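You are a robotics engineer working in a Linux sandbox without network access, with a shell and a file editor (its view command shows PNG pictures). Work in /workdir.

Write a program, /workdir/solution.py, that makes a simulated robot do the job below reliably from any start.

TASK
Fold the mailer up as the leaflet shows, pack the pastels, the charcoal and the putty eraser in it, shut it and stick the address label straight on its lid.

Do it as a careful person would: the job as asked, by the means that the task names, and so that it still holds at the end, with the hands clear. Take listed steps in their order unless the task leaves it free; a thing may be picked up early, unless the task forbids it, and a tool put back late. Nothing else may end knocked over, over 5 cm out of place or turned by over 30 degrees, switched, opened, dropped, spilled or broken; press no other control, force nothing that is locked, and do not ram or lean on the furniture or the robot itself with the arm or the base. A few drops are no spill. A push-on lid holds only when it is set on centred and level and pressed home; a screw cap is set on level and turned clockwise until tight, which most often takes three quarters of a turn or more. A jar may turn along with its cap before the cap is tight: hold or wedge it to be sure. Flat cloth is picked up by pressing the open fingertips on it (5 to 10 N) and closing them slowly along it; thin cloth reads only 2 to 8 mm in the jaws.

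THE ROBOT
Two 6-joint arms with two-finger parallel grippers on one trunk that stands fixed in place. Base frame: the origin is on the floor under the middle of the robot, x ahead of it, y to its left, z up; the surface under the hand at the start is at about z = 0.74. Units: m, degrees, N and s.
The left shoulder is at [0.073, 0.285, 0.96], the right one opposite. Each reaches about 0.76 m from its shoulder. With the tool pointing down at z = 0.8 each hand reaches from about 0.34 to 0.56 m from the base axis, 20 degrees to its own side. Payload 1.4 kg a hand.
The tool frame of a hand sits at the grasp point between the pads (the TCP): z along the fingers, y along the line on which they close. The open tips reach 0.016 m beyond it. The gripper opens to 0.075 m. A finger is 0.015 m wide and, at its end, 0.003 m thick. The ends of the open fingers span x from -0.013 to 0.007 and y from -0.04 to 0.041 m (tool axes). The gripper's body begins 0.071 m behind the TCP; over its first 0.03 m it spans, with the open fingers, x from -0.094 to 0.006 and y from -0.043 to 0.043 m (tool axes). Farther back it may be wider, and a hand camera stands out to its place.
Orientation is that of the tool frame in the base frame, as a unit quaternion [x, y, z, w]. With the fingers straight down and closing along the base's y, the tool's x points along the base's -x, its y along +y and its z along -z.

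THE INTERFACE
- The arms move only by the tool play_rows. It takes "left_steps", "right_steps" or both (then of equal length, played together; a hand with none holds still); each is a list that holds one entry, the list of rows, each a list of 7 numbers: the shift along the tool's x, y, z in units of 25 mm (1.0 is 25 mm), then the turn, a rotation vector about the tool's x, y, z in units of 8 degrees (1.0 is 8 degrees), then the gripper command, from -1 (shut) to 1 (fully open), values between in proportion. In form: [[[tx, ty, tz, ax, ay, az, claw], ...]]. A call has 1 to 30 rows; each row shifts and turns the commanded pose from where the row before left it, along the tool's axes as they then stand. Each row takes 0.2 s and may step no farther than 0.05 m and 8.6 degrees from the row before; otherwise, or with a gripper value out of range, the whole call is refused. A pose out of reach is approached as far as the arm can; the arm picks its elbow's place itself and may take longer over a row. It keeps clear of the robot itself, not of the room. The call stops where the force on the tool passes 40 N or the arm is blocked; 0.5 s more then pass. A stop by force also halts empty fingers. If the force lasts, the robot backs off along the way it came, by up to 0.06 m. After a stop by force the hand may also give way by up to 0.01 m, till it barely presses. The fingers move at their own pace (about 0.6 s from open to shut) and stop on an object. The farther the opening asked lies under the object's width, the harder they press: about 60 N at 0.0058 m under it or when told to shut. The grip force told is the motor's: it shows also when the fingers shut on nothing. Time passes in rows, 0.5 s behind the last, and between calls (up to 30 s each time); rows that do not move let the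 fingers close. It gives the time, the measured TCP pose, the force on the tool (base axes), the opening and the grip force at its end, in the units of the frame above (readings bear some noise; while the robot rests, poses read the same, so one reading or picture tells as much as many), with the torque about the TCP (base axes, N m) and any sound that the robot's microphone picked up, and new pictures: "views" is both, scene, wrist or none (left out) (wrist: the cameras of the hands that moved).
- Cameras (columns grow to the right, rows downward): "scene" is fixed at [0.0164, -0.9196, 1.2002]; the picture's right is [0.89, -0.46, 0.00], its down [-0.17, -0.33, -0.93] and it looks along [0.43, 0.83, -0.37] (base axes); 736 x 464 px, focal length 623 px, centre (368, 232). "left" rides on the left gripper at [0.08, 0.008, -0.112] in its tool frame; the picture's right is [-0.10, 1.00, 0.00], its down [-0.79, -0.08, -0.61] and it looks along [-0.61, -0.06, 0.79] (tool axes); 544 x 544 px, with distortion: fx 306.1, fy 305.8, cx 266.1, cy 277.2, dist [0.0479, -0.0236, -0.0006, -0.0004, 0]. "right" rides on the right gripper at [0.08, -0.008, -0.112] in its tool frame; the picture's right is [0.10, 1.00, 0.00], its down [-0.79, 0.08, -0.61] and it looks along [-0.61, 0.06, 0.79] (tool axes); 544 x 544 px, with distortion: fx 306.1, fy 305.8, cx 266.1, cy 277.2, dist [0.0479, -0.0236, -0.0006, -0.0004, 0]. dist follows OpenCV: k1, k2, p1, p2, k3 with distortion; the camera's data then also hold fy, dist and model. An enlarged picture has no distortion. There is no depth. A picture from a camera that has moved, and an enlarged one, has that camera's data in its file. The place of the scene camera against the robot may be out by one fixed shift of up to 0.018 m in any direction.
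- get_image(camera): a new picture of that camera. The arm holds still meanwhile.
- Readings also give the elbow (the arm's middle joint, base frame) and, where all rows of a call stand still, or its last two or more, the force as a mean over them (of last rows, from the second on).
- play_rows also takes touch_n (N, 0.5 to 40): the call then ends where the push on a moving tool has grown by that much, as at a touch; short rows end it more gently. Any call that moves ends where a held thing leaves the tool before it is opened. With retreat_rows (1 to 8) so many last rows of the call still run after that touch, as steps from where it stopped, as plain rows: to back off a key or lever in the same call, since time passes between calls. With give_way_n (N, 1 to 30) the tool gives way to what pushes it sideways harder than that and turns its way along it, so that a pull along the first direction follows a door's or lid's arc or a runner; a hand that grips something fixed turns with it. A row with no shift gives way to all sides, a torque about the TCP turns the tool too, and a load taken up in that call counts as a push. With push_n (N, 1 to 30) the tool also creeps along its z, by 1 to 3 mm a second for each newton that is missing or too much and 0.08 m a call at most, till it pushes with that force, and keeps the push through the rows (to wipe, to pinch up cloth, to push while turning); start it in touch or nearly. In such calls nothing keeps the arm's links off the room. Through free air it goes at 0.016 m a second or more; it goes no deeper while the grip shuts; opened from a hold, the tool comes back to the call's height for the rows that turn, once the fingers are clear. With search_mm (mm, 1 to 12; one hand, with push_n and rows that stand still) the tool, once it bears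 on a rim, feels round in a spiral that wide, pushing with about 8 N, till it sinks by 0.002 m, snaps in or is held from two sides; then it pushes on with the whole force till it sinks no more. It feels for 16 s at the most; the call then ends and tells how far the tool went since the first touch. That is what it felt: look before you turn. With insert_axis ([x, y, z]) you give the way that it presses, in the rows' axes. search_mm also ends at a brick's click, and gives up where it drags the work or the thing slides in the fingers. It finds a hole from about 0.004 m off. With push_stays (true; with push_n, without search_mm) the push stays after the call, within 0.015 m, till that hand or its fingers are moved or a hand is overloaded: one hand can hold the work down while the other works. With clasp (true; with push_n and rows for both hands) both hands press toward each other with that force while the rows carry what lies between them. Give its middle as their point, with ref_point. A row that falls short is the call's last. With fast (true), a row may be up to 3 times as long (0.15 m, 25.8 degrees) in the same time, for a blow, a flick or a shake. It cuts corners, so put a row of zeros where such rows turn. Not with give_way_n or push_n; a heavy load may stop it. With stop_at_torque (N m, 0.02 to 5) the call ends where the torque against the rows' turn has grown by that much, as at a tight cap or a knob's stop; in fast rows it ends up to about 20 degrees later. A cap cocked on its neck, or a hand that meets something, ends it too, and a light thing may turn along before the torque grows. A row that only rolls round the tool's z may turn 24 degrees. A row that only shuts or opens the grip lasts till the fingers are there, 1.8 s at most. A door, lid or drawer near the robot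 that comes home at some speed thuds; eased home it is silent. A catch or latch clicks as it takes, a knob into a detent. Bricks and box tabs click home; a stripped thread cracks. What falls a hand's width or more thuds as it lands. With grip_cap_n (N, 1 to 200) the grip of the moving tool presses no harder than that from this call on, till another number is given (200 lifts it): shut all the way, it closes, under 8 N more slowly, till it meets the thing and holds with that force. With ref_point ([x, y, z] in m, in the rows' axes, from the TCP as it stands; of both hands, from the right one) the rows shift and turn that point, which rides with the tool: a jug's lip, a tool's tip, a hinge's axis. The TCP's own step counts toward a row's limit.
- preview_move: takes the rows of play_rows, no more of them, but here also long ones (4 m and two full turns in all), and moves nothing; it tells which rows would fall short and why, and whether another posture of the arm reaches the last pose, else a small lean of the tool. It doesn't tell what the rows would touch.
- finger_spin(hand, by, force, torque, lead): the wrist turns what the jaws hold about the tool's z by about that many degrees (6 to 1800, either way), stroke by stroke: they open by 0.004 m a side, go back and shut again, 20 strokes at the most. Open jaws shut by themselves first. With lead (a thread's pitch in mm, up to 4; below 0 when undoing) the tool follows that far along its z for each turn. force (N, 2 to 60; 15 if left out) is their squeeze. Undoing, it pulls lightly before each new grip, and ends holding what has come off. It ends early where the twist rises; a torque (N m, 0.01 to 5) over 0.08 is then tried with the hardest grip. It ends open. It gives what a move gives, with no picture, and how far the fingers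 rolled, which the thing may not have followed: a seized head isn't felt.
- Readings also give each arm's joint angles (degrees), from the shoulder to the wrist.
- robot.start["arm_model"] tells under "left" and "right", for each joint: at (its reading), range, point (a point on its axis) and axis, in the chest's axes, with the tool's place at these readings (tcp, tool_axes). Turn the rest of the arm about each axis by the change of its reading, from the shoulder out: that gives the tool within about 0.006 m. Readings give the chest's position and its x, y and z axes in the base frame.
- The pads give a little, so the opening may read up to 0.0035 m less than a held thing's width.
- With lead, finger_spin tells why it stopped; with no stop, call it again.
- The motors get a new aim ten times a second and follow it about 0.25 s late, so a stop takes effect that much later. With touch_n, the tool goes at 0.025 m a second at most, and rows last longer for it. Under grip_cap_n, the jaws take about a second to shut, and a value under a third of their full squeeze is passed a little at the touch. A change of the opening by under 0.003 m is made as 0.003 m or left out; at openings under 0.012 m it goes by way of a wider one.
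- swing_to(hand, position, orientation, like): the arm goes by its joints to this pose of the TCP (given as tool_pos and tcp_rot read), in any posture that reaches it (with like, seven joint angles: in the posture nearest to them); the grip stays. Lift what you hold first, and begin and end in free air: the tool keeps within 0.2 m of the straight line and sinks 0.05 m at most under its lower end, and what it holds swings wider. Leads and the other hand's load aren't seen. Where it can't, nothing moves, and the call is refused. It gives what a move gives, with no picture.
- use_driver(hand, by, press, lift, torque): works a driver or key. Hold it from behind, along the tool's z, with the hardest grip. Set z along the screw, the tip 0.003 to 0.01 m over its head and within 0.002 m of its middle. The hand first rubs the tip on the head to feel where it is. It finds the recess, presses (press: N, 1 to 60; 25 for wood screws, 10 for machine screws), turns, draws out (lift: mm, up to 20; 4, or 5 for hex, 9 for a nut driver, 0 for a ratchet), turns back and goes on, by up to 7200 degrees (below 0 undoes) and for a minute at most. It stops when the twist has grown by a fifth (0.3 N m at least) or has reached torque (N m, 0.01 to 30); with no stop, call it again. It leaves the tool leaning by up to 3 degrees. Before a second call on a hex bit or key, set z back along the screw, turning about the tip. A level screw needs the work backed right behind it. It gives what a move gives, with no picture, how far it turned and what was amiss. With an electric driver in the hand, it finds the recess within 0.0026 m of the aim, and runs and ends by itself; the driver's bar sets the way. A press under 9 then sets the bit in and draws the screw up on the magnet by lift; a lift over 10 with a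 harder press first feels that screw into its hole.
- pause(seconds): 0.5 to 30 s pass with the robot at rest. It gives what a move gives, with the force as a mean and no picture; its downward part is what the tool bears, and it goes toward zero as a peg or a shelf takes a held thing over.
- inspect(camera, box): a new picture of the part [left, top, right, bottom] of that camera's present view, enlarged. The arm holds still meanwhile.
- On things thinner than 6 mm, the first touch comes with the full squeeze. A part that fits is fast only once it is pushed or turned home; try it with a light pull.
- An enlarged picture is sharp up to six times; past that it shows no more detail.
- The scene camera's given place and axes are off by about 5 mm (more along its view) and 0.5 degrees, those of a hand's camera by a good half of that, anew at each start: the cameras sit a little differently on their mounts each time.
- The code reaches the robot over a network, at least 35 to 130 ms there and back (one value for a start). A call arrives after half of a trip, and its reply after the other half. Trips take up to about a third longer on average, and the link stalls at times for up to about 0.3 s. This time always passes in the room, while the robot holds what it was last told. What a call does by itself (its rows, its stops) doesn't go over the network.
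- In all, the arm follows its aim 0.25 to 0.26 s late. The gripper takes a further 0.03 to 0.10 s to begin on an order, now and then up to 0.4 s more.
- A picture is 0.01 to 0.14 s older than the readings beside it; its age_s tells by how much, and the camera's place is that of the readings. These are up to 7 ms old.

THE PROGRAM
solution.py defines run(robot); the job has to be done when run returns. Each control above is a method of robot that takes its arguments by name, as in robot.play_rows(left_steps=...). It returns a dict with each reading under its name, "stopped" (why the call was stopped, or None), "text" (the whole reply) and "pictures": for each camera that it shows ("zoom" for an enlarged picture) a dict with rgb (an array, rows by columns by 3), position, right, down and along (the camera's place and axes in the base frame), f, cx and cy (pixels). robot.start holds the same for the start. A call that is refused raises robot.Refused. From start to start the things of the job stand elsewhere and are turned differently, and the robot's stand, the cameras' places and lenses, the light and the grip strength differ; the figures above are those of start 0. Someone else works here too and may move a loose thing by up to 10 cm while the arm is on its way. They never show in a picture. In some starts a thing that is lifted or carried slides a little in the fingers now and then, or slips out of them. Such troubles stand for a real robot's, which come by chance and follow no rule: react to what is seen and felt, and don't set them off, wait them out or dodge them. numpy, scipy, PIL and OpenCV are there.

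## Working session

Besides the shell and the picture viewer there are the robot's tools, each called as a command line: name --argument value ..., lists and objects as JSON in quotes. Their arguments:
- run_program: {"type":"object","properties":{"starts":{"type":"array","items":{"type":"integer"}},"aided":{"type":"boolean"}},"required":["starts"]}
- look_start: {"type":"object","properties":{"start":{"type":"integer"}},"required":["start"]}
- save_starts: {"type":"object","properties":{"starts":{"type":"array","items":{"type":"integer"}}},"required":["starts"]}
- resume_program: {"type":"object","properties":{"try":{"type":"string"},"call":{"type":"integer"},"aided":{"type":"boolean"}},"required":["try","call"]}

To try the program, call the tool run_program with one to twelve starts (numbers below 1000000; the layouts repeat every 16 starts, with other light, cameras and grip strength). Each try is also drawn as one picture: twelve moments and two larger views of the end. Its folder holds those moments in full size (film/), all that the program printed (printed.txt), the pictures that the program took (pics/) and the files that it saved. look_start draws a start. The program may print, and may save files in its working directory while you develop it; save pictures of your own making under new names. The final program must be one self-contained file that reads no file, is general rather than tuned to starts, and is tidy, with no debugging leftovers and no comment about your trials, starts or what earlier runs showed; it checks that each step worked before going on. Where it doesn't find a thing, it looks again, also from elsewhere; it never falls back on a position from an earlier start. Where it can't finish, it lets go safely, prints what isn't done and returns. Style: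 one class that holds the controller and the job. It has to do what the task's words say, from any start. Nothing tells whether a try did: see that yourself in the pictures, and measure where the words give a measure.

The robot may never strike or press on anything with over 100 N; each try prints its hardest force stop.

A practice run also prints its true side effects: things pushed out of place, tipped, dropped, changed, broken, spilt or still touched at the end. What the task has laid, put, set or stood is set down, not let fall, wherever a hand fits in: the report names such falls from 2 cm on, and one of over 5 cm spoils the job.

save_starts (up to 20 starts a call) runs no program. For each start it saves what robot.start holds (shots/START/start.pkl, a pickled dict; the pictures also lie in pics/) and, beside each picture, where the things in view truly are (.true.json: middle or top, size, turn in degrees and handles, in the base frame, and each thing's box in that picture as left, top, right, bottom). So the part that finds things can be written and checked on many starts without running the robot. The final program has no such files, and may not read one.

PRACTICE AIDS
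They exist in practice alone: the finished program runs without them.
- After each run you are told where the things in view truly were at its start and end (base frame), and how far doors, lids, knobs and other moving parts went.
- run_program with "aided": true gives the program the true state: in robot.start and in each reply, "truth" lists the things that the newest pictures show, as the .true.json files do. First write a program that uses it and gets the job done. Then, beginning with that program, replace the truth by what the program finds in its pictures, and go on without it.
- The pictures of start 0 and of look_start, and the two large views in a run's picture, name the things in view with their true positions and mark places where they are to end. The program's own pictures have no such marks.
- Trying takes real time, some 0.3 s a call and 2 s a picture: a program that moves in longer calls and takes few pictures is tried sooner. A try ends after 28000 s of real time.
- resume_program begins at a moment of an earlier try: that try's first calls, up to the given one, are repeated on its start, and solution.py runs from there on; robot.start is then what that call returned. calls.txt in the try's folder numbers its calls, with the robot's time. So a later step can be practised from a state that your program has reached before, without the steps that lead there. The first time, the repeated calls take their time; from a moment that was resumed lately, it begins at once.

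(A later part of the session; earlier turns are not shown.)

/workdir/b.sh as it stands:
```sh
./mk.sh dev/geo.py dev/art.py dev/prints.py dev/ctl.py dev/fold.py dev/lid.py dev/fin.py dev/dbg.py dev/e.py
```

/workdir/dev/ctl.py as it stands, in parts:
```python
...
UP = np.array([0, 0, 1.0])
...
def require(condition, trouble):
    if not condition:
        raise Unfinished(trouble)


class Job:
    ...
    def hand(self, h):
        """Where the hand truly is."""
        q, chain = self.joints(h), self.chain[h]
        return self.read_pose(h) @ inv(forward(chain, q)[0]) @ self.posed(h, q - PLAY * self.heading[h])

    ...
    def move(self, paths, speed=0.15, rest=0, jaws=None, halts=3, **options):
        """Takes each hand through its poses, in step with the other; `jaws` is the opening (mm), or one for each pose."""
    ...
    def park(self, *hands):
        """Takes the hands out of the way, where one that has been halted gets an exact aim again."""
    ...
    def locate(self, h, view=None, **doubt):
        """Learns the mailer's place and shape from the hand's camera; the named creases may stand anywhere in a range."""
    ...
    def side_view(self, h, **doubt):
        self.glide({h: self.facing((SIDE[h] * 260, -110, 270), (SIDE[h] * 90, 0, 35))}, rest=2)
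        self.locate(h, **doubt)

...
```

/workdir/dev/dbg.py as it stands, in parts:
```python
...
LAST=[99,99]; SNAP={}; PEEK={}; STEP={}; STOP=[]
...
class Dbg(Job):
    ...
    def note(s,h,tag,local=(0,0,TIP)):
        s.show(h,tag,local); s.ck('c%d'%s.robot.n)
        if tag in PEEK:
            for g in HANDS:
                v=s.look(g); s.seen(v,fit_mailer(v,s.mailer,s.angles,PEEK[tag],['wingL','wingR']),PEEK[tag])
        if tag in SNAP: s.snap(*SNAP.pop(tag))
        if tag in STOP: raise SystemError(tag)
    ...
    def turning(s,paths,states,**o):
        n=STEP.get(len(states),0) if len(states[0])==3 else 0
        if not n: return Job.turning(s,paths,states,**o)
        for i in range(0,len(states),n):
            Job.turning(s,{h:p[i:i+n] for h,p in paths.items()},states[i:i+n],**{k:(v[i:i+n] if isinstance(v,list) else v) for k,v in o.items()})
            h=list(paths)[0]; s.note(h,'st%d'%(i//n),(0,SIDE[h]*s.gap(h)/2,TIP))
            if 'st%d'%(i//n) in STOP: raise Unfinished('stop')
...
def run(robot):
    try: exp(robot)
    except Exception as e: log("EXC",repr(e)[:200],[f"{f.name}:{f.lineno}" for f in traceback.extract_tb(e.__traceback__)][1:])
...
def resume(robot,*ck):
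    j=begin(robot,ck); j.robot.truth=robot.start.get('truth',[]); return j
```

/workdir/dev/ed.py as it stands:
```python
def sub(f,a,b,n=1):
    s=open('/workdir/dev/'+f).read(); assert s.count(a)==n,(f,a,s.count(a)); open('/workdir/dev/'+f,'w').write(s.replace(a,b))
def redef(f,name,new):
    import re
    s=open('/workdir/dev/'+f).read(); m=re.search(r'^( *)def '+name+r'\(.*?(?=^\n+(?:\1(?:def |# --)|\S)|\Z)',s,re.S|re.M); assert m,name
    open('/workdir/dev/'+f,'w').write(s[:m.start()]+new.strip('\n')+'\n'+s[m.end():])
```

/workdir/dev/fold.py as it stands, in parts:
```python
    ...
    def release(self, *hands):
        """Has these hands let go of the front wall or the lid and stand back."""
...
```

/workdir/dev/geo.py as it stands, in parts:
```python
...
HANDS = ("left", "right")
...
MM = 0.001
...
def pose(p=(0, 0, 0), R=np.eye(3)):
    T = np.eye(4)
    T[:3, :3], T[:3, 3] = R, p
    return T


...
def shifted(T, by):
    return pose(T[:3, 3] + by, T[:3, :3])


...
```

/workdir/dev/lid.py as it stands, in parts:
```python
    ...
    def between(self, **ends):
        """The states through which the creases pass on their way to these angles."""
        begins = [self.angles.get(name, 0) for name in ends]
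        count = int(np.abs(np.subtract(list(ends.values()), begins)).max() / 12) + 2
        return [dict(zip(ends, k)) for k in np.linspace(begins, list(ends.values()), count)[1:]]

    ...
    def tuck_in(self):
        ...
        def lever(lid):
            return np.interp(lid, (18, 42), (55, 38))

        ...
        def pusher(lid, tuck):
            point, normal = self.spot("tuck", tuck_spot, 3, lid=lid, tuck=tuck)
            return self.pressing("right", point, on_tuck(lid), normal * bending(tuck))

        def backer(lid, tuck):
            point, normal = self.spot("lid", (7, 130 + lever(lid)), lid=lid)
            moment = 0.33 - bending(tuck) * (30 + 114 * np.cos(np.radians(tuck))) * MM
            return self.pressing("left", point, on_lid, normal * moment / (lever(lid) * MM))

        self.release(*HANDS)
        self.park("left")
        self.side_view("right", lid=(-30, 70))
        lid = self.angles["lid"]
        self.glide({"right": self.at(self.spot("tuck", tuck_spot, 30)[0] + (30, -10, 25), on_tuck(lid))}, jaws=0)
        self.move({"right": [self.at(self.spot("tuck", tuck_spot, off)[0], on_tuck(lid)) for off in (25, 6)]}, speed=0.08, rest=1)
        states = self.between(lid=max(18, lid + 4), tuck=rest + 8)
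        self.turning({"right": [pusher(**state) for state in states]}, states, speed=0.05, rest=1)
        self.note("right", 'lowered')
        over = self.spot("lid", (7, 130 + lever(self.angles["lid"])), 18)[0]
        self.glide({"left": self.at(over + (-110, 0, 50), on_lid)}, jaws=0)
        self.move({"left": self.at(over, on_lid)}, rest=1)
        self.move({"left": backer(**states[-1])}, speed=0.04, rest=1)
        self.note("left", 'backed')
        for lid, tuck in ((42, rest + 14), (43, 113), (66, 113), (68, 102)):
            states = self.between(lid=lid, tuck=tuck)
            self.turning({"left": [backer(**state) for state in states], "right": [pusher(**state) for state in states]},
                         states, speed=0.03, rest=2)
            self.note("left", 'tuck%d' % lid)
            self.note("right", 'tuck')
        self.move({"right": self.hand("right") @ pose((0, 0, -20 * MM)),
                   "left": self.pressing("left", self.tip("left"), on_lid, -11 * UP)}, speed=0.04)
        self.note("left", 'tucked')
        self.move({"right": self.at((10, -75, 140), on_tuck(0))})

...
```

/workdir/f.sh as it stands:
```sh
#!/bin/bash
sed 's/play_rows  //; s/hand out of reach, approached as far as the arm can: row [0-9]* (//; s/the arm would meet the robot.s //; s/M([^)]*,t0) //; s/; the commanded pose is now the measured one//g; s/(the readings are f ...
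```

View /workdir/v/m.png

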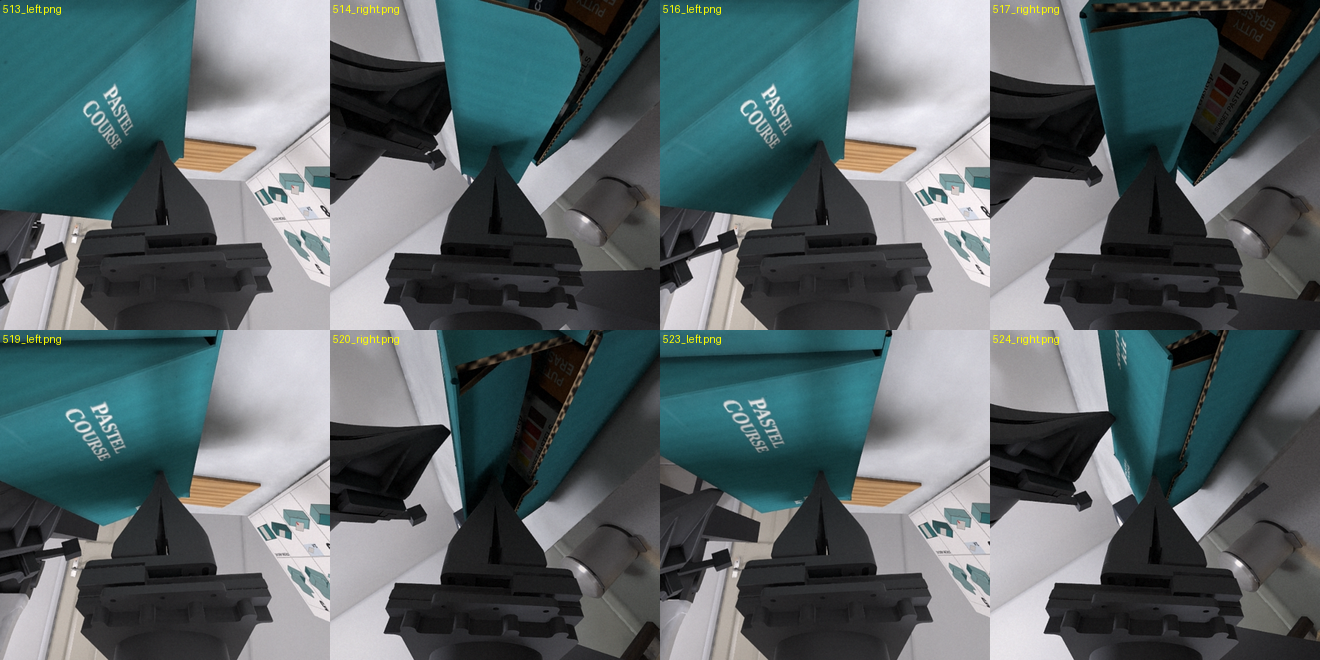

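```bash
cd /workdir && python3 - <<'E'
exec(open('dev/ed.py').read())
sub('lid.py','(18, 42), (55, 38))','(18, 42), (55, 35))')
sub('lid.py','''        self.release(*HANDS)
        self.park("left")
        self.side_view("right", lid=(-30, 70))''','''        def bend(lid, tuck, harder=0.0):
            states = self.between(lid=lid, tuck=tuck)
            self.turning({"left": [shifted(backer(**state), -harder * MM * UP) for state in states],
                          "right": [pusher(**state) for state in states]}, states, speed=0.03, rest=2)
            self.note("left", 'tuck%d' % lid)
            self.note("right", 'tuck')

        self.release(*HANDS)
        self.park("left")
        self.side_view("right", lid=(-30, 70))''')
s=open('dev/lid.py').read()
a=s.index('        for lid, tuck in ((42, rest + 14)'); b=s.index('        self.move({"right": self.hand("right") @ pose((0, 0, -20')
s=s[:a]+'''        bend(42, rest + 14)
        self.locate("right", lid=(20, 70))
        bend(43, 118)
        for harder in (0, 4, 8):
            bend(66, 118, harder)
            self.locate("left", lid=(20, 85))
            if self.angles["lid"] > 64:
                break
        require(self.angles["lid"] > 62, "the tuck flap doesn't go in")
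        bend(68, 102, harder)
'''+s[b:]
s=s.replace('''        self.release(*HANDS)
        self.park("left")
        self.side_view("right", lid=(-30, 70))''','''        self.release(*HANDS)
        self.side_view("right", lid=(-30, 70))''')
open('dev/lid.py','w').write(s)
E
cat > dev/e.py <<'E'
def exp(robot):
    j=resume(robot,'079_start14','15'); LAST[:]=99,0
    j.run(15)
E
./b.sh; for s in 3 7 13; do grep -E "slip|on lid|laid|SIGHT label" runs/079_start$s/log.txt | tail -5 | cut -c1-100; done
```

```text
built
486 SIGHT label 0.92 397,436,-90 true 398,430,815,-90,0
496 slip [-0.31   2.885] 1.196486045411759
498 laid l p 7.8,-31.6,89.5 d -1,1,1 F -1,-0,2 g1 M(0.387,0.037,0.741,-104.0,t0) 
564 SIGHT label 0.75 382,40,-102 true 383,36,813,-104,2
564 on lid [ 4. -6.] 8.000823257398715e-16
481 SIGHT label 0.88 452,321,-91 true 448,330,815,-90,0
489 slip [-8.775 10.064] 1.922876384381868
491 laid l p 15.2,-37.0,92.8 d 0,2,3 F -0,-1,3 g0 M(0.392,0.045,0.741,-100.0,t0) 
557 SIGHT label 0.72 386,28,-101 true 387,33,813,-100,2
557 on lid [16.009 -3.   ] -0.49999999999999734
502 SIGHT label 0.93 405,379,-90 true 398,380,815,-90,0
511 slip [-8.634  9.096] 4.201421431778867
513 laid l p 14.9,-39.0,94.2 d 0,5,1 F -2,0,2 g0 M(0.382,0.043,0.741,-102.0,t0) 
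579 SIGHT label 0.73 378,40,-103 true 376,39,813,-103,2
579 on lid [ 6.991 -3.009] -0.4999999999999965
```

resume_program --try "079_start14" --call 446 --aided true

```text
start 14: the program ran to its end; ended at 1314 s after 123 calls; force stops 0; side effects: none; picture: runs/084_start14/film.png
truly, at the start (base frame, m): mailer middle [0.439, 0.079, 0.741], turned -71.0 degrees; pastels middle [0.515, -0.298, 0.757], turned -102.0 degrees; mailer inside top [0.443, 0.08, 0.743], turned -71.0 degrees; charcoal middle [0.442, -0.278, 0.756], turned -108.0 degrees; putty eraser middle [0.378, -0.271, 0.756], turned -97.0 degrees; label middle [0.448, 0.43, 0.815], turned -90.0 degrees; picking board middle [0.452, -0.281, 0.744], turned -105.0 degrees; mailer left front ear middle [0.311, 0.162, 0.741], turned to -0.0 degrees (shut 90.0, open 0.0); mailer right front ear middle [0.391, -0.067, 0.741], turned to -0.0 degrees (shut 90.0, open 0.0); mailer front wall middle [0.35, 0.047, 0.741], turned to 0.0 degrees (shut 90.0, open 0.0); mailer left outer wall middle [0.395, 0.205, 0.741], turned to -0.0 degrees (shut 90.0, open 0.0); mailer right inner wall middle [0.509, -0.12, 0.741], turned to 0.0 degrees (shut 90.0, open 0.0); mailer left wall top middle [0.382, 0.242, 0.741], turned to 0.0 degrees (shut 90.0, open 0.0); mailer right wall top middle [0.496, -0.084, 0.741], turned to 0.0 degrees (shut 90.0, open 0.0); mailer left inner wall middle [0.369, 0.278, 0.741], turned to 0.0 degrees (shut 90.0, open 0.0); mailer right outer wall middle [0.483, -0.048, 0.741], turned to -0.0 degrees (shut 90.0, open 0.0)
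truly, at the end (base frame, m): label middle [0.387, 0.028, 0.813], turned -100.0 degrees; label feeder middle [0.474, 0.43, 0.777], turned -90.0 degrees; picking board middle [0.452, -0.282, 0.744], turned -105.0 degrees; mailer left wall top middle [0.409, 0.129, 0.813], turned to 88.2 degrees (shut 90.0, open 0.0); mailer left inner wall middle [0.409, 0.125, 0.778], turned to 91.2 degrees (shut 90.0, open 0.0); mailer right wall top middle [0.376, -0.059, 0.813], turned to 89.7 degrees (shut 90.0, open 0.0); mailer right outer wall middle [0.376, -0.062, 0.777], turned to 89.6 degrees (shut 90.0, open 0.0); mailer right lid wing middle [0.379, -0.051, 0.784], turned to 89.2 degrees (shut 90.0, open 0.0); mailer lid middle [0.393, 0.035, 0.81], turned to 91.2 degrees (shut 90.0, open 0.0); mailer front wall middle [0.334, 0.045, 0.777], turned to 89.3 degrees (shut 90.0, open 0.0); folded orange t-shirt middle [0.472, 0.635, 0.771], turned -89.0 degrees; mailer back wall middle [0.45, 0.025, 0.777], turned to 91.0 degrees (shut 90.0, open 0.0); folded orange t-shirt middle [0.481, 0.628, 0.75], turned -91.0 degrees; mailer leaflet middle [0.729, -0.285, 0.873], turned -90.0 degrees
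truly, parts that move: mailer left front ear turns from 90 (shut) to 0 (open) degrees: -0 at the start, -0 to 89.5 on the way, 89.5 at the end; mailer right front ear turns from 90 (shut) to 0 (open) degrees: -0 at the start, -0 to 89.5 on the way, 89.5 at the end; mailer front wall turns from 90 (shut) to 0 (open) degrees: 0 at the start, 0 to 89.4 on the way, 89.3 at the end; mailer left outer wall turns from 90 (shut) to 0 (open) degrees: -0 at the start, -0 to 89.6 on the way, 89.6 at the end; mailer right inner wall turns from 90 (shut) to 0 (open) degrees: 0 at the start, 0 to 89.7 on the way, 89.7 at the end; mailer left wall top turns from 90 (shut) to 0 (open) degrees: 0 at the start, 0 to 88.2 on the way, 88.2 at the end; mailer right wall top turns from 90 (shut) to 0 (open) degrees: 0 at the start, 0 to 89.7 on the way, 89.7 at the end; mailer left inner wall turns from 90 (shut) to 0 (open) degrees: 0 at the start, 0 to 91.2 on the way, 91.2 at the end
The mailer is folded, packed, shut and labelled.
```

```bash
cd /workdir; cat runs/084*/log.txt | grep -v " dab " | sed 's/ topR=86(90)//; s/ innerR=93(90)//' | ./f.sh 150
```

```text
===== 15 shut the lid call 446 t 1113.5 03:12:29
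452 SEE r 0.80/248 mv -5.3,3.7,-0.2 err -10,-2,1 lid=-1(-4) tuck=67(58)
455 lowered r p -5.2,-16.5,181.5 d 0,-1,2 F -3,2,1 g0 lid=14 tuck=76
458 backed l p 4.5,38.2,122.6 d 1,-6,2 F 2,6,1 g0 
459 tuck42 l p 3.6,29.3,99.7 d -1,-5,-3 F -1,-1,2 g0 lid=37 tuck=86 wingR=88
459 tuck r p -6.3,-53.3,142.8 d 3,-2,-4 F -0,-1,3 g0 
460 SEE r 0.91/209 mv 4.8,-10.8,-0.8 err -6,-0,0 lid=41(37)
461 tuck43 l p 3.2,28.4,93.8 d -12,-45,-6 F -2,6,8 g0 lid=42 tuck=126
461 tuck r p -1.3,-34.1,124.1 d 5,8,4 F 1,-6,2 g0 
462 tuck66 l p 2.4,21.8,82.6 d -17,-27,-12 F 1,7,14 g0 lid=68 tuck=142 wingL=89 wingR=89
462 tuck r p -1.3,-39.9,85.9 d 2,9,13 F -0,-2,-0 g0 
463 SEE l 0.96/126 mv 4.3,-12.9,0.7 err -4,-7,1 lid=70(68) tuck=118(142)
464 tuck68 l p 0.7,30.4,82.6 d -4,-16,-3 F 1,8,4 g0 lid=74 tuck=102
464 tuck r p -2.7,-51.6,83.3 d 2,1,3 F 0,-1,-3 g0 
465 tucked l p -2.0,31.3,76.8 d -12,-5,-8 F 0,-4,6 g0 lid=85 tuck=95
468 down r p 1.4,-40.0,71.1 d -2,-0,-2 F 1,-0,3 g0 lid=90 tuck=89
469 home r p 3.3,-42.5,65.4 d 22,-27,-22 F 0,0,18 g0 lid=91 tuck=88
473 SEE r 0.70/326 mv -4.9,1.1,1.1 err 0,0,0 lid=86(91)
===== 16 lay the label on the lid call 473 t 1171.8 03:13:33
475 SEE r 0.90/187 mv 3.6,2.0,0.3 err 0,0,0
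487 SEE r 0.78/347 mv -2.9,3.7,2.3 err 0,0,0
489 SEE r 0.71/268 mv 1.3,-2.6,-0.0 err 0,0,0
490 SIGHT label -0.15 382,86,-97 true 448,430,815,-90,0
492 SIGHT label 0.87 444,438,-90 true 448,430,815,-90,0
500 slip [0.277 2.043] 1.4738923168425135
502 laid l p 5.3,-33.4,88.1 d 1,3,2 F -2,-0,3 g0 
===== 17 press the label on call 509 t 1240.8 03:14:57
567 SEE r 0.59/292 mv -4.7,-3.2,0.4 err 0,0,0
568 SIGHT label 0.73 383,34,-99 true 387,28,813,-100,2
568 on lid [13.    -3.991] 0.5000000000000013
```

```bash
cd /workdir; ls; ls dev bak; wc -l dev/*.py; cat b.sh; cat dev/e.py
```

```text
__pycache__
b.sh
bak
dev
f.sh
last.sh
mk.sh
pics
runs
shots
solution.py
start0
v
z.sh
bak:
dev_062
dev_065
dev_066
dev_073
dev_078

dev:
art.py
cal1.pkl
cal1.py
cal2.py
cal3.py
cal4.py
caldes.py
ctl.py
dbg.py
dry.py
e.py
ed.py
f1.py
fin.py
fold.py
geo.py
geo1.py
geo2.npy
geo2.py
hv.py
items.py
lay.py
lib0.py
lid.py
lid_old.py
mont.py
o1.py
o2.py
p5.py
poses.npy
prints.py
prys.py
r10.py
r11.py
r12.py
r13.py
r14.py
r15.py
r2.py
r3.py
r4.py
r5.py
r6.py
r7.py
r8.py
r9.py
roll.npy
roll1.py
sim.py
t1.py
t2.py
t3.py
t4.py
t5.py
t6.py
t7.py
t8.py
t9.py
vis0.py
vt.py
w1.py
   117 dev/art.py
    17 dev/cal1.py
    30 dev/cal2.py
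    24 dev/cal3.py
    45 dev/cal4.py
    41 dev/caldes.py
   335 dev/ctl.py
   117 dev/dbg.py
    72 dev/dry.py
     3 dev/e.py
     6 dev/ed.py
    28 dev/f1.py
   241 dev/fin.py
   516 dev/fold.py
   450 dev/geo.py
    30 dev/geo1.py
    49 dev/geo2.py
    19 dev/hv.py
     5 dev/items.py
    29 dev/lay.py
    71 dev/lib0.py
   150 dev/lid.py
   126 dev/lid_old.py
    13 dev/mont.py
    19 dev/o1.py
     7 dev/o2.py
    23 dev/p5.py
    75 dev/prints.py
    11 dev/prys.py
    12 dev/r10.py
    20 dev/r11.py
    20 dev/r12.py
    18 dev/r13.py
    14 dev/r14.py
     8 dev/r15.py
    36 dev/r2.py
     7 dev/r3.py
    41 dev/r4.py
    23 dev/r5.py
    10 dev/r6.py
     8 dev/r7.py
     7 dev/r8.py
    20 dev/r9.py
    20 dev/roll1.py
    82 dev/sim.py
    22 dev/t1.py
     9 dev/t2.py
    23 dev/t3.py
     5 dev/t4.py
    17 dev/t5.py
    23 dev/t6.py
     6 dev/t7.py
    12 dev/t8.py
    11 dev/t9.py
   127 dev/vis0.py
    20 dev/vt.py
    14 dev/w1.py
  3304 total
./mk.sh dev/geo.py dev/art.py dev/prints.py dev/ctl.py dev/fold.py dev/lid.py dev/fin.py dev/dbg.py dev/e.py
def exp(robot):
    j=resume(robot,'079_start14','15'); LAST[:]=99,0
    j.run(15)
```

```bash
cd /workdir; cat dev/fin.py
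```

```text
    # ------------------------------------------------------------ the goods

    def present_tray(self):
        """Slides the open mailer to where the right hand can load it."""
        self.home = flat_pose(0.39, np.clip(self.label[1, 3] - 0.355, -0.025, 0), -90)
        self.clamp("left" if self.mailer[1, 3] > 0 else "right")
        self.release(*HANDS)
        self.side_view("right", lid=(-45, 15))

    def grip_for(self, name, top):
        """A grip that the right hand can take: its pose in the frame of the thing's top, and the thing's size along
        and across the fingers."""
        length, width, height = PRINTS[name].size
        for lean in (8, -12) if length < 60 else (8, 0):
            for yaw in (90, 270, 0, 180) if length < 60 else (0, 180):
                grip = hand_at(np.array([PACKING[name][0], 0, 4.5 - height]) * MM, ry(lean) @ down(0))
                if self.can_reach("right", top @ pose(R=rz(yaw)) @ grip):
                    return yaw, grip, *((width, length) if yaw % 180 else (length, width))
        raise Unfinished(f"the {name} can't be reached")

    def feel_down(self, h, level):
        """Lowers the fingertips until they, or what they hold, touch down at about this level, and takes the load off."""
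        low = shifted(self.goal[h], (level - 6 * MM - apply(self.hand(h), POINT)[2]) * UP)
        self.move({h: shifted(low, 18 * MM * UP)}, speed=0.1)
        self.move({h: low}, speed=0.04, rest=1)
        self.move({h: shifted(low, max(apply(self.hand(h), POINT)[2] - level + 6 * MM, 0) * UP)})

    def pick(self, name, top):
        """Takes a thing up by its sides, and tells how it is held."""
        h = "right"
        yaw, grip, length, width = self.grip_for(name, top)
        self.glide({h: shifted(top @ pose(R=rz(yaw)) @ grip, 60 * MM * UP)})
        self.move({h: shifted(self.goal[h], -32 * MM * UP)}, rest=2)
        top = self.sight(h, name, top, least=0.5, reach=20, swing=12)
        require(top is not None, f"the {name} isn't where it was seen")
        around = top @ pose(R=rz(yaw)) @ grip
        self.move({h: shifted(around, 22 * MM * UP)}, jaws=width + 23, rest=1)
        self.settle(h, self.goal[h], within=1.5 * MM, tries=2)
        self.feel_down(h, BOARD)
        self.move({h: shifted(self.goal[h], 3 * MM * UP)})
        self.jaws(h, 0, grip_cap_n=PACKING[name][1], rest=7)
        self.note(h, 'gripped')
        self.set_down = h, around
        self.move({h: shifted(around, (TABLE + 0.12 - around[2, 3]) * UP)}, speed=0.1)
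        return yaw, grip, length, width

    def pack(self, name):
        h, height, (end, row) = "right", PRINTS[name].size[2], PACKING[name][2]
        top = self.search(h, name, GOODS_PLACES + [self.mailer[:2, 3]], BOARD + height * MM)
        if (np.abs(inv(self.mailer) @ top)[:2, 3] < (0.095, 0.06)).all():
            return
        yaw, grip, length, width = self.pick(name, top)
        place = self.mailer @ pose(np.array([end + length / 2, row, 2 + height]) * MM)
        over = shifted(place @ grip, 98 * MM * UP)

        def check_hold():
            require(abs(self.gap(h) / MM - width) < 6, f"the {name} isn't in the fingers")

        check_hold()
        self.glide({h: shifted(over, self.mailer[:3, 0] * (0.28 - (end + length / 2) * MM))})
        check_hold()
        self.move({h: over}, rest=1)
        self.note(h, 'over')
        check_hold()
        self.set_down = h, place @ grip
        self.settle(h, over, within=1.5 * MM, tries=2)
        self.feel_down(h, TABLE + 9 * MM)
        self.note(h, 'set')
        self.jaws(h, width + 9, grip_cap_n=200, rest=2)
        self.set_down = None
        if name == "charcoal":
            self.nudge_back(h, row - width / 2)
        self.lift_off(h, height=130)
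        self.side_view(h, lid=(-45, 15))
        self.glide({h: self.facing((95, -25, 275), (15, 0, 20))}, jaws=75, rest=2)
        require(self.sight(h, name, place @ pose(R=rz(yaw)), least=0.45, reach=36, swing=15) is not None,
                f"the {name} isn't seen in the mailer")

    def nudge_back(self, h, face):
        """Slides what has been set down to the back wall, which leaves the front of the floor free."""
        R = ry(8) @ down(0)
        self.move({h: shifted(self.goal[h], 25 * MM * UP)})
        self.move({h: self.at((0, face - 12, 32), R)}, jaws=0, rest=2)
        self.move({h: [self.at((0, face - 12, 9), R), self.at((0, 22, 9), R)]}, speed=0.04, rest=1)
        self.note(h, 'nudged')
        self.move({h: self.at((0, 0, 20), R)})

    # ------------------------------------------------------------ the label

    def find_label(self):
        places = LABEL_PLACES if self.label is None else [self.label[:2, 3]] + LABEL_PLACES
        self.label = self.search("left", "label", places, FEEDER, swing=24)

    def take_label(self):
        """Pinches the end that overhangs the feeder and lifts the label off."""
        def by(y, z):
            return self.label @ hand_at(np.array([-4, y, z]) * MM, ON_LABEL, CORNER)

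        self.find_label()
        self.glide({"left": by(-65, 60)}, jaws=40)
        self.move({"left": [by(-58, 22), by(-39, 3)]}, speed=0.06, rest=1)
        self.settle("left", by(-39, 3), within=1.5 * MM, tries=2)
        self.set_down = "left", by(-38, 14)
        self.move({"left": [by(-39, 5), by(-38, 11)]}, jaws=[18, 0], speed=0.01, rest=3)
        self.move({"left": [by(-36, 35), by(-20, 80), by(-20, 125)]}, speed=0.05)

    def lay_label(self):
        """Measures how the label hangs in the fingers, sets its far edge on the lid and lays it down from there."""
        def holding(y, z):
            return self.at((7, y, 72 + z), ON_LABEL, CORNER)

        hanging = inv(holding(0, 0)) @ self.mailer @ pose(np.array([11, 0, 72]) * MM, rx(-54.5))
        self.glide({"left": holding(-25, 125)})
        self.move({"left": holding(-25, 92)}, speed=0.06, rest=3)
        slip = fit_label(self.look("right"), self.hand("left") @ hanging)
        require(slip is not None, "the label isn't in the fingers")
        self.say('slip', slip[:2, 3] / MM, yaw_of(slip))
        mend = hanging @ inv(slip) @ inv(hanging)
        self.move({"left": holding(2.5, 92) @ mend}, speed=0.06, rest=1)
        self.move({"left": [holding(y, z) @ mend for y, z in LAYING]}, speed=0.03, rest=1)
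        self.set_down = None
        self.note("left", 'laid', CORNER)
        R = rx(5) @ ry(28) @ down(0)
        self.glide({"right": self.at((50, 30, 125), R)}, jaws=0)
        self.dab((5, 30), R)
        self.jaws("left", 16, rest=3)
        self.move({"left": [holding(-70, 18) @ mend, holding(-75, 70) @ mend]}, speed=0.04)
        self.park("left")
        self.lift_off("right", height=90)

    def dab(self, spot, R):
        z = 72 + 0.04 * spot[1] + 7 * abs(R[2, 0])
        self.move({"right": self.at((*spot, z + 12), R)}, speed=0.1)
        self.move({"right": [self.at((*spot, z - 1), R), self.pressing("right", (*spot, z), R, -9 * UP)]}, speed=0.05, rest=1)

    def stick_label(self):
        self.home = flat_pose(0.39, 0.04, -102)
        self.slide_home(75, 74, within=14)
        self.glide({"right": self.facing((200, 20, 260), (13, 10, 85))}, jaws=75, rest=2)
        self.locate("right")
        if self.sight("right", "label", self.mailer @ pose(72 * MM * UP), reach=40, swing=30) is None:
            self.take_label()
            self.lay_label()

    def press_label(self):
        """Presses the label on from its far end to its near one, and checks how it lies."""
        R = rx(8) @ ry(12) @ down(0)
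        self.glide({"right": self.at((11, 40, 100), R)}, jaws=0)
        for y in np.linspace(47.5, -47.5, 6):
            for x in (11, -13, 35):
                self.dab((x, y), R)
                self.move({"right": shifted(self.hand("right"), 10 * MM * UP)})
            self.note("right", 'dab')
        self.lift_off("right", height=150)
        self.glide({"right": self.facing((150, -20, 290), (13, 0, 74))}, jaws=75, rest=2)
        self.locate("right")
        label = self.sight("right", "label", self.mailer @ pose(72 * MM * UP), reach=40, swing=30)
        require(label is not None, "the label isn't seen on the lid")
        self.say('on lid', (inv(self.mailer) @ label)[:2, 3] / MM, yaw_of(inv(self.mailer) @ label))
        require(abs(yaw_of(inv(self.mailer) @ label)) < 8, "the label lies askew")
        self.park("right")

    # ------------------------------------------------------------ the whole job

    def stand_back(self, h):
        """Opens a hand a little and takes it up and away, leaning it as the arm's reach asks."""
        self.withdraw(h, opening=self.gap(h) / MM + 12, by=15)
        R = (inv(self.mailer) @ self.hand(h))[:3, :3]
        point = (self.tip(h) - 50 * R[:, 2]) * (1, 1, 0) + 175 * UP
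        goals = [self.at(point, rx(lean) @ R) for lean in (0, 15, 30)]
        self.glide({h: max(goals, key=lambda T: min(any_inverse(self.chain[h], self.errors[h], T)[1], 3))})

    def let_go(self, keep=()):
        """Sets down what a hand carries and takes the hands clear, but for one that has a panel to `keep`."""
        if self.set_down:
            (h, T), self.set_down = self.set_down, None
            self.move({h: [shifted(T, max(0.0, self.goal[h][2, 3] - T[2, 3]) * UP), T]}, speed=0.08)
        for h in sorted(HANDS, key=lambda h: h in self.holding):
            if h not in self.holding and np.abs(self.aimed[h] - PARKED).max() > 1 and self.tip(h)[2] < 165:
                self.stand_back(h)
            if self.holding.get(h) not in keep or not MM < self.gap(h) < 9 * MM:
                self.release(h)

    def look_again(self, creases):
        """Finds the mailer anew, and how the creases that were last worked on stand."""
        doubt = {name: (-45, 125) for name in creases if name not in self.locked}
        for h in HANDS if any(name.endswith("L") for name in creases) else HANDS[::-1]:
            if h not in self.holding:
                if self.tried(self.side_view, h, **doubt):
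                    return
                self.park(h)

    def tried(self, action, *args, **options):
        try:
            action(*args, **options)
            return True
        except (Unfinished, self.robot.Refused) as trouble:
            print("Trouble:", trouble)
            self.troubled(trouble)
            return False

    def attempt(self, step, creases):
        for keep in (("front", "lid"), ("front", "lid"), (), ()):
            if self.tried(step):
                return True
            if self.mailer is not None:
                if not self.tried(self.let_go, keep):
                    self.tried(self.let_go)
                self.tried(self.look_again, creases)
        return False

    def steps(self):
        """The job: each step's name, its method and the creases that it works on."""
        h, g = HANDS if self.home is None or self.label[1, 3] > min(0.355, self.label[0, 3]) else HANDS[::-1]
        H, G = h[0].upper(), g[0].upper()
        return [("find the mailer", self.survey, []),
                ("lay the blank square", self.square_up, []),
                ("fold up the front wall", partial(self.front_wall, h), ["front"]),
                ("fold in one front ear", partial(self.front_ear, g), ["front", "fear" + G]),
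                ("fold in the other front ear", partial(self.front_ear, h), ["front", "fear" + H]),
                ("fold up the back wall", partial(self.back_wall, h), ["back", "lid"]),
                ("roll in one side", partial(self.side, h), ["back", "lid", "outer" + H, "inner" + H]),
                ("roll in the other side", partial(self.side, g), ["outer" + G, "inner" + G]),
                ("set the mailer ready", self.present_tray, ["lid"]),
                *[(f"pack the {name}", partial(self.pack, name), ["lid"]) for name in PACKING],
                ("fold the tuck flap", self.fold_tuck, ["lid", "tuck"]),
                ("fold the right wing", partial(self.fold_wing, "right"), ["lid", "wingR"]),
                ("fold the left wing", partial(self.fold_wing, "left"), ["lid", "wingL"]),
                ("shut the lid", self.shut, ["lid", "tuck"]),
                ("lay the label on the lid", self.stick_label, []),
                ("press the label on", self.press_label, [])]

    def run(self, first=0):
        for i in range(first, len(self.steps())):
            name, step, creases = self.steps()[i]
            self.starting(i, name)
            if not self.attempt(step, creases):
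                print("Not done:", "; ".join(name for name, _, _ in self.steps()[i:]))
                return
        print("The mailer is folded, packed, shut and labelled.")
```

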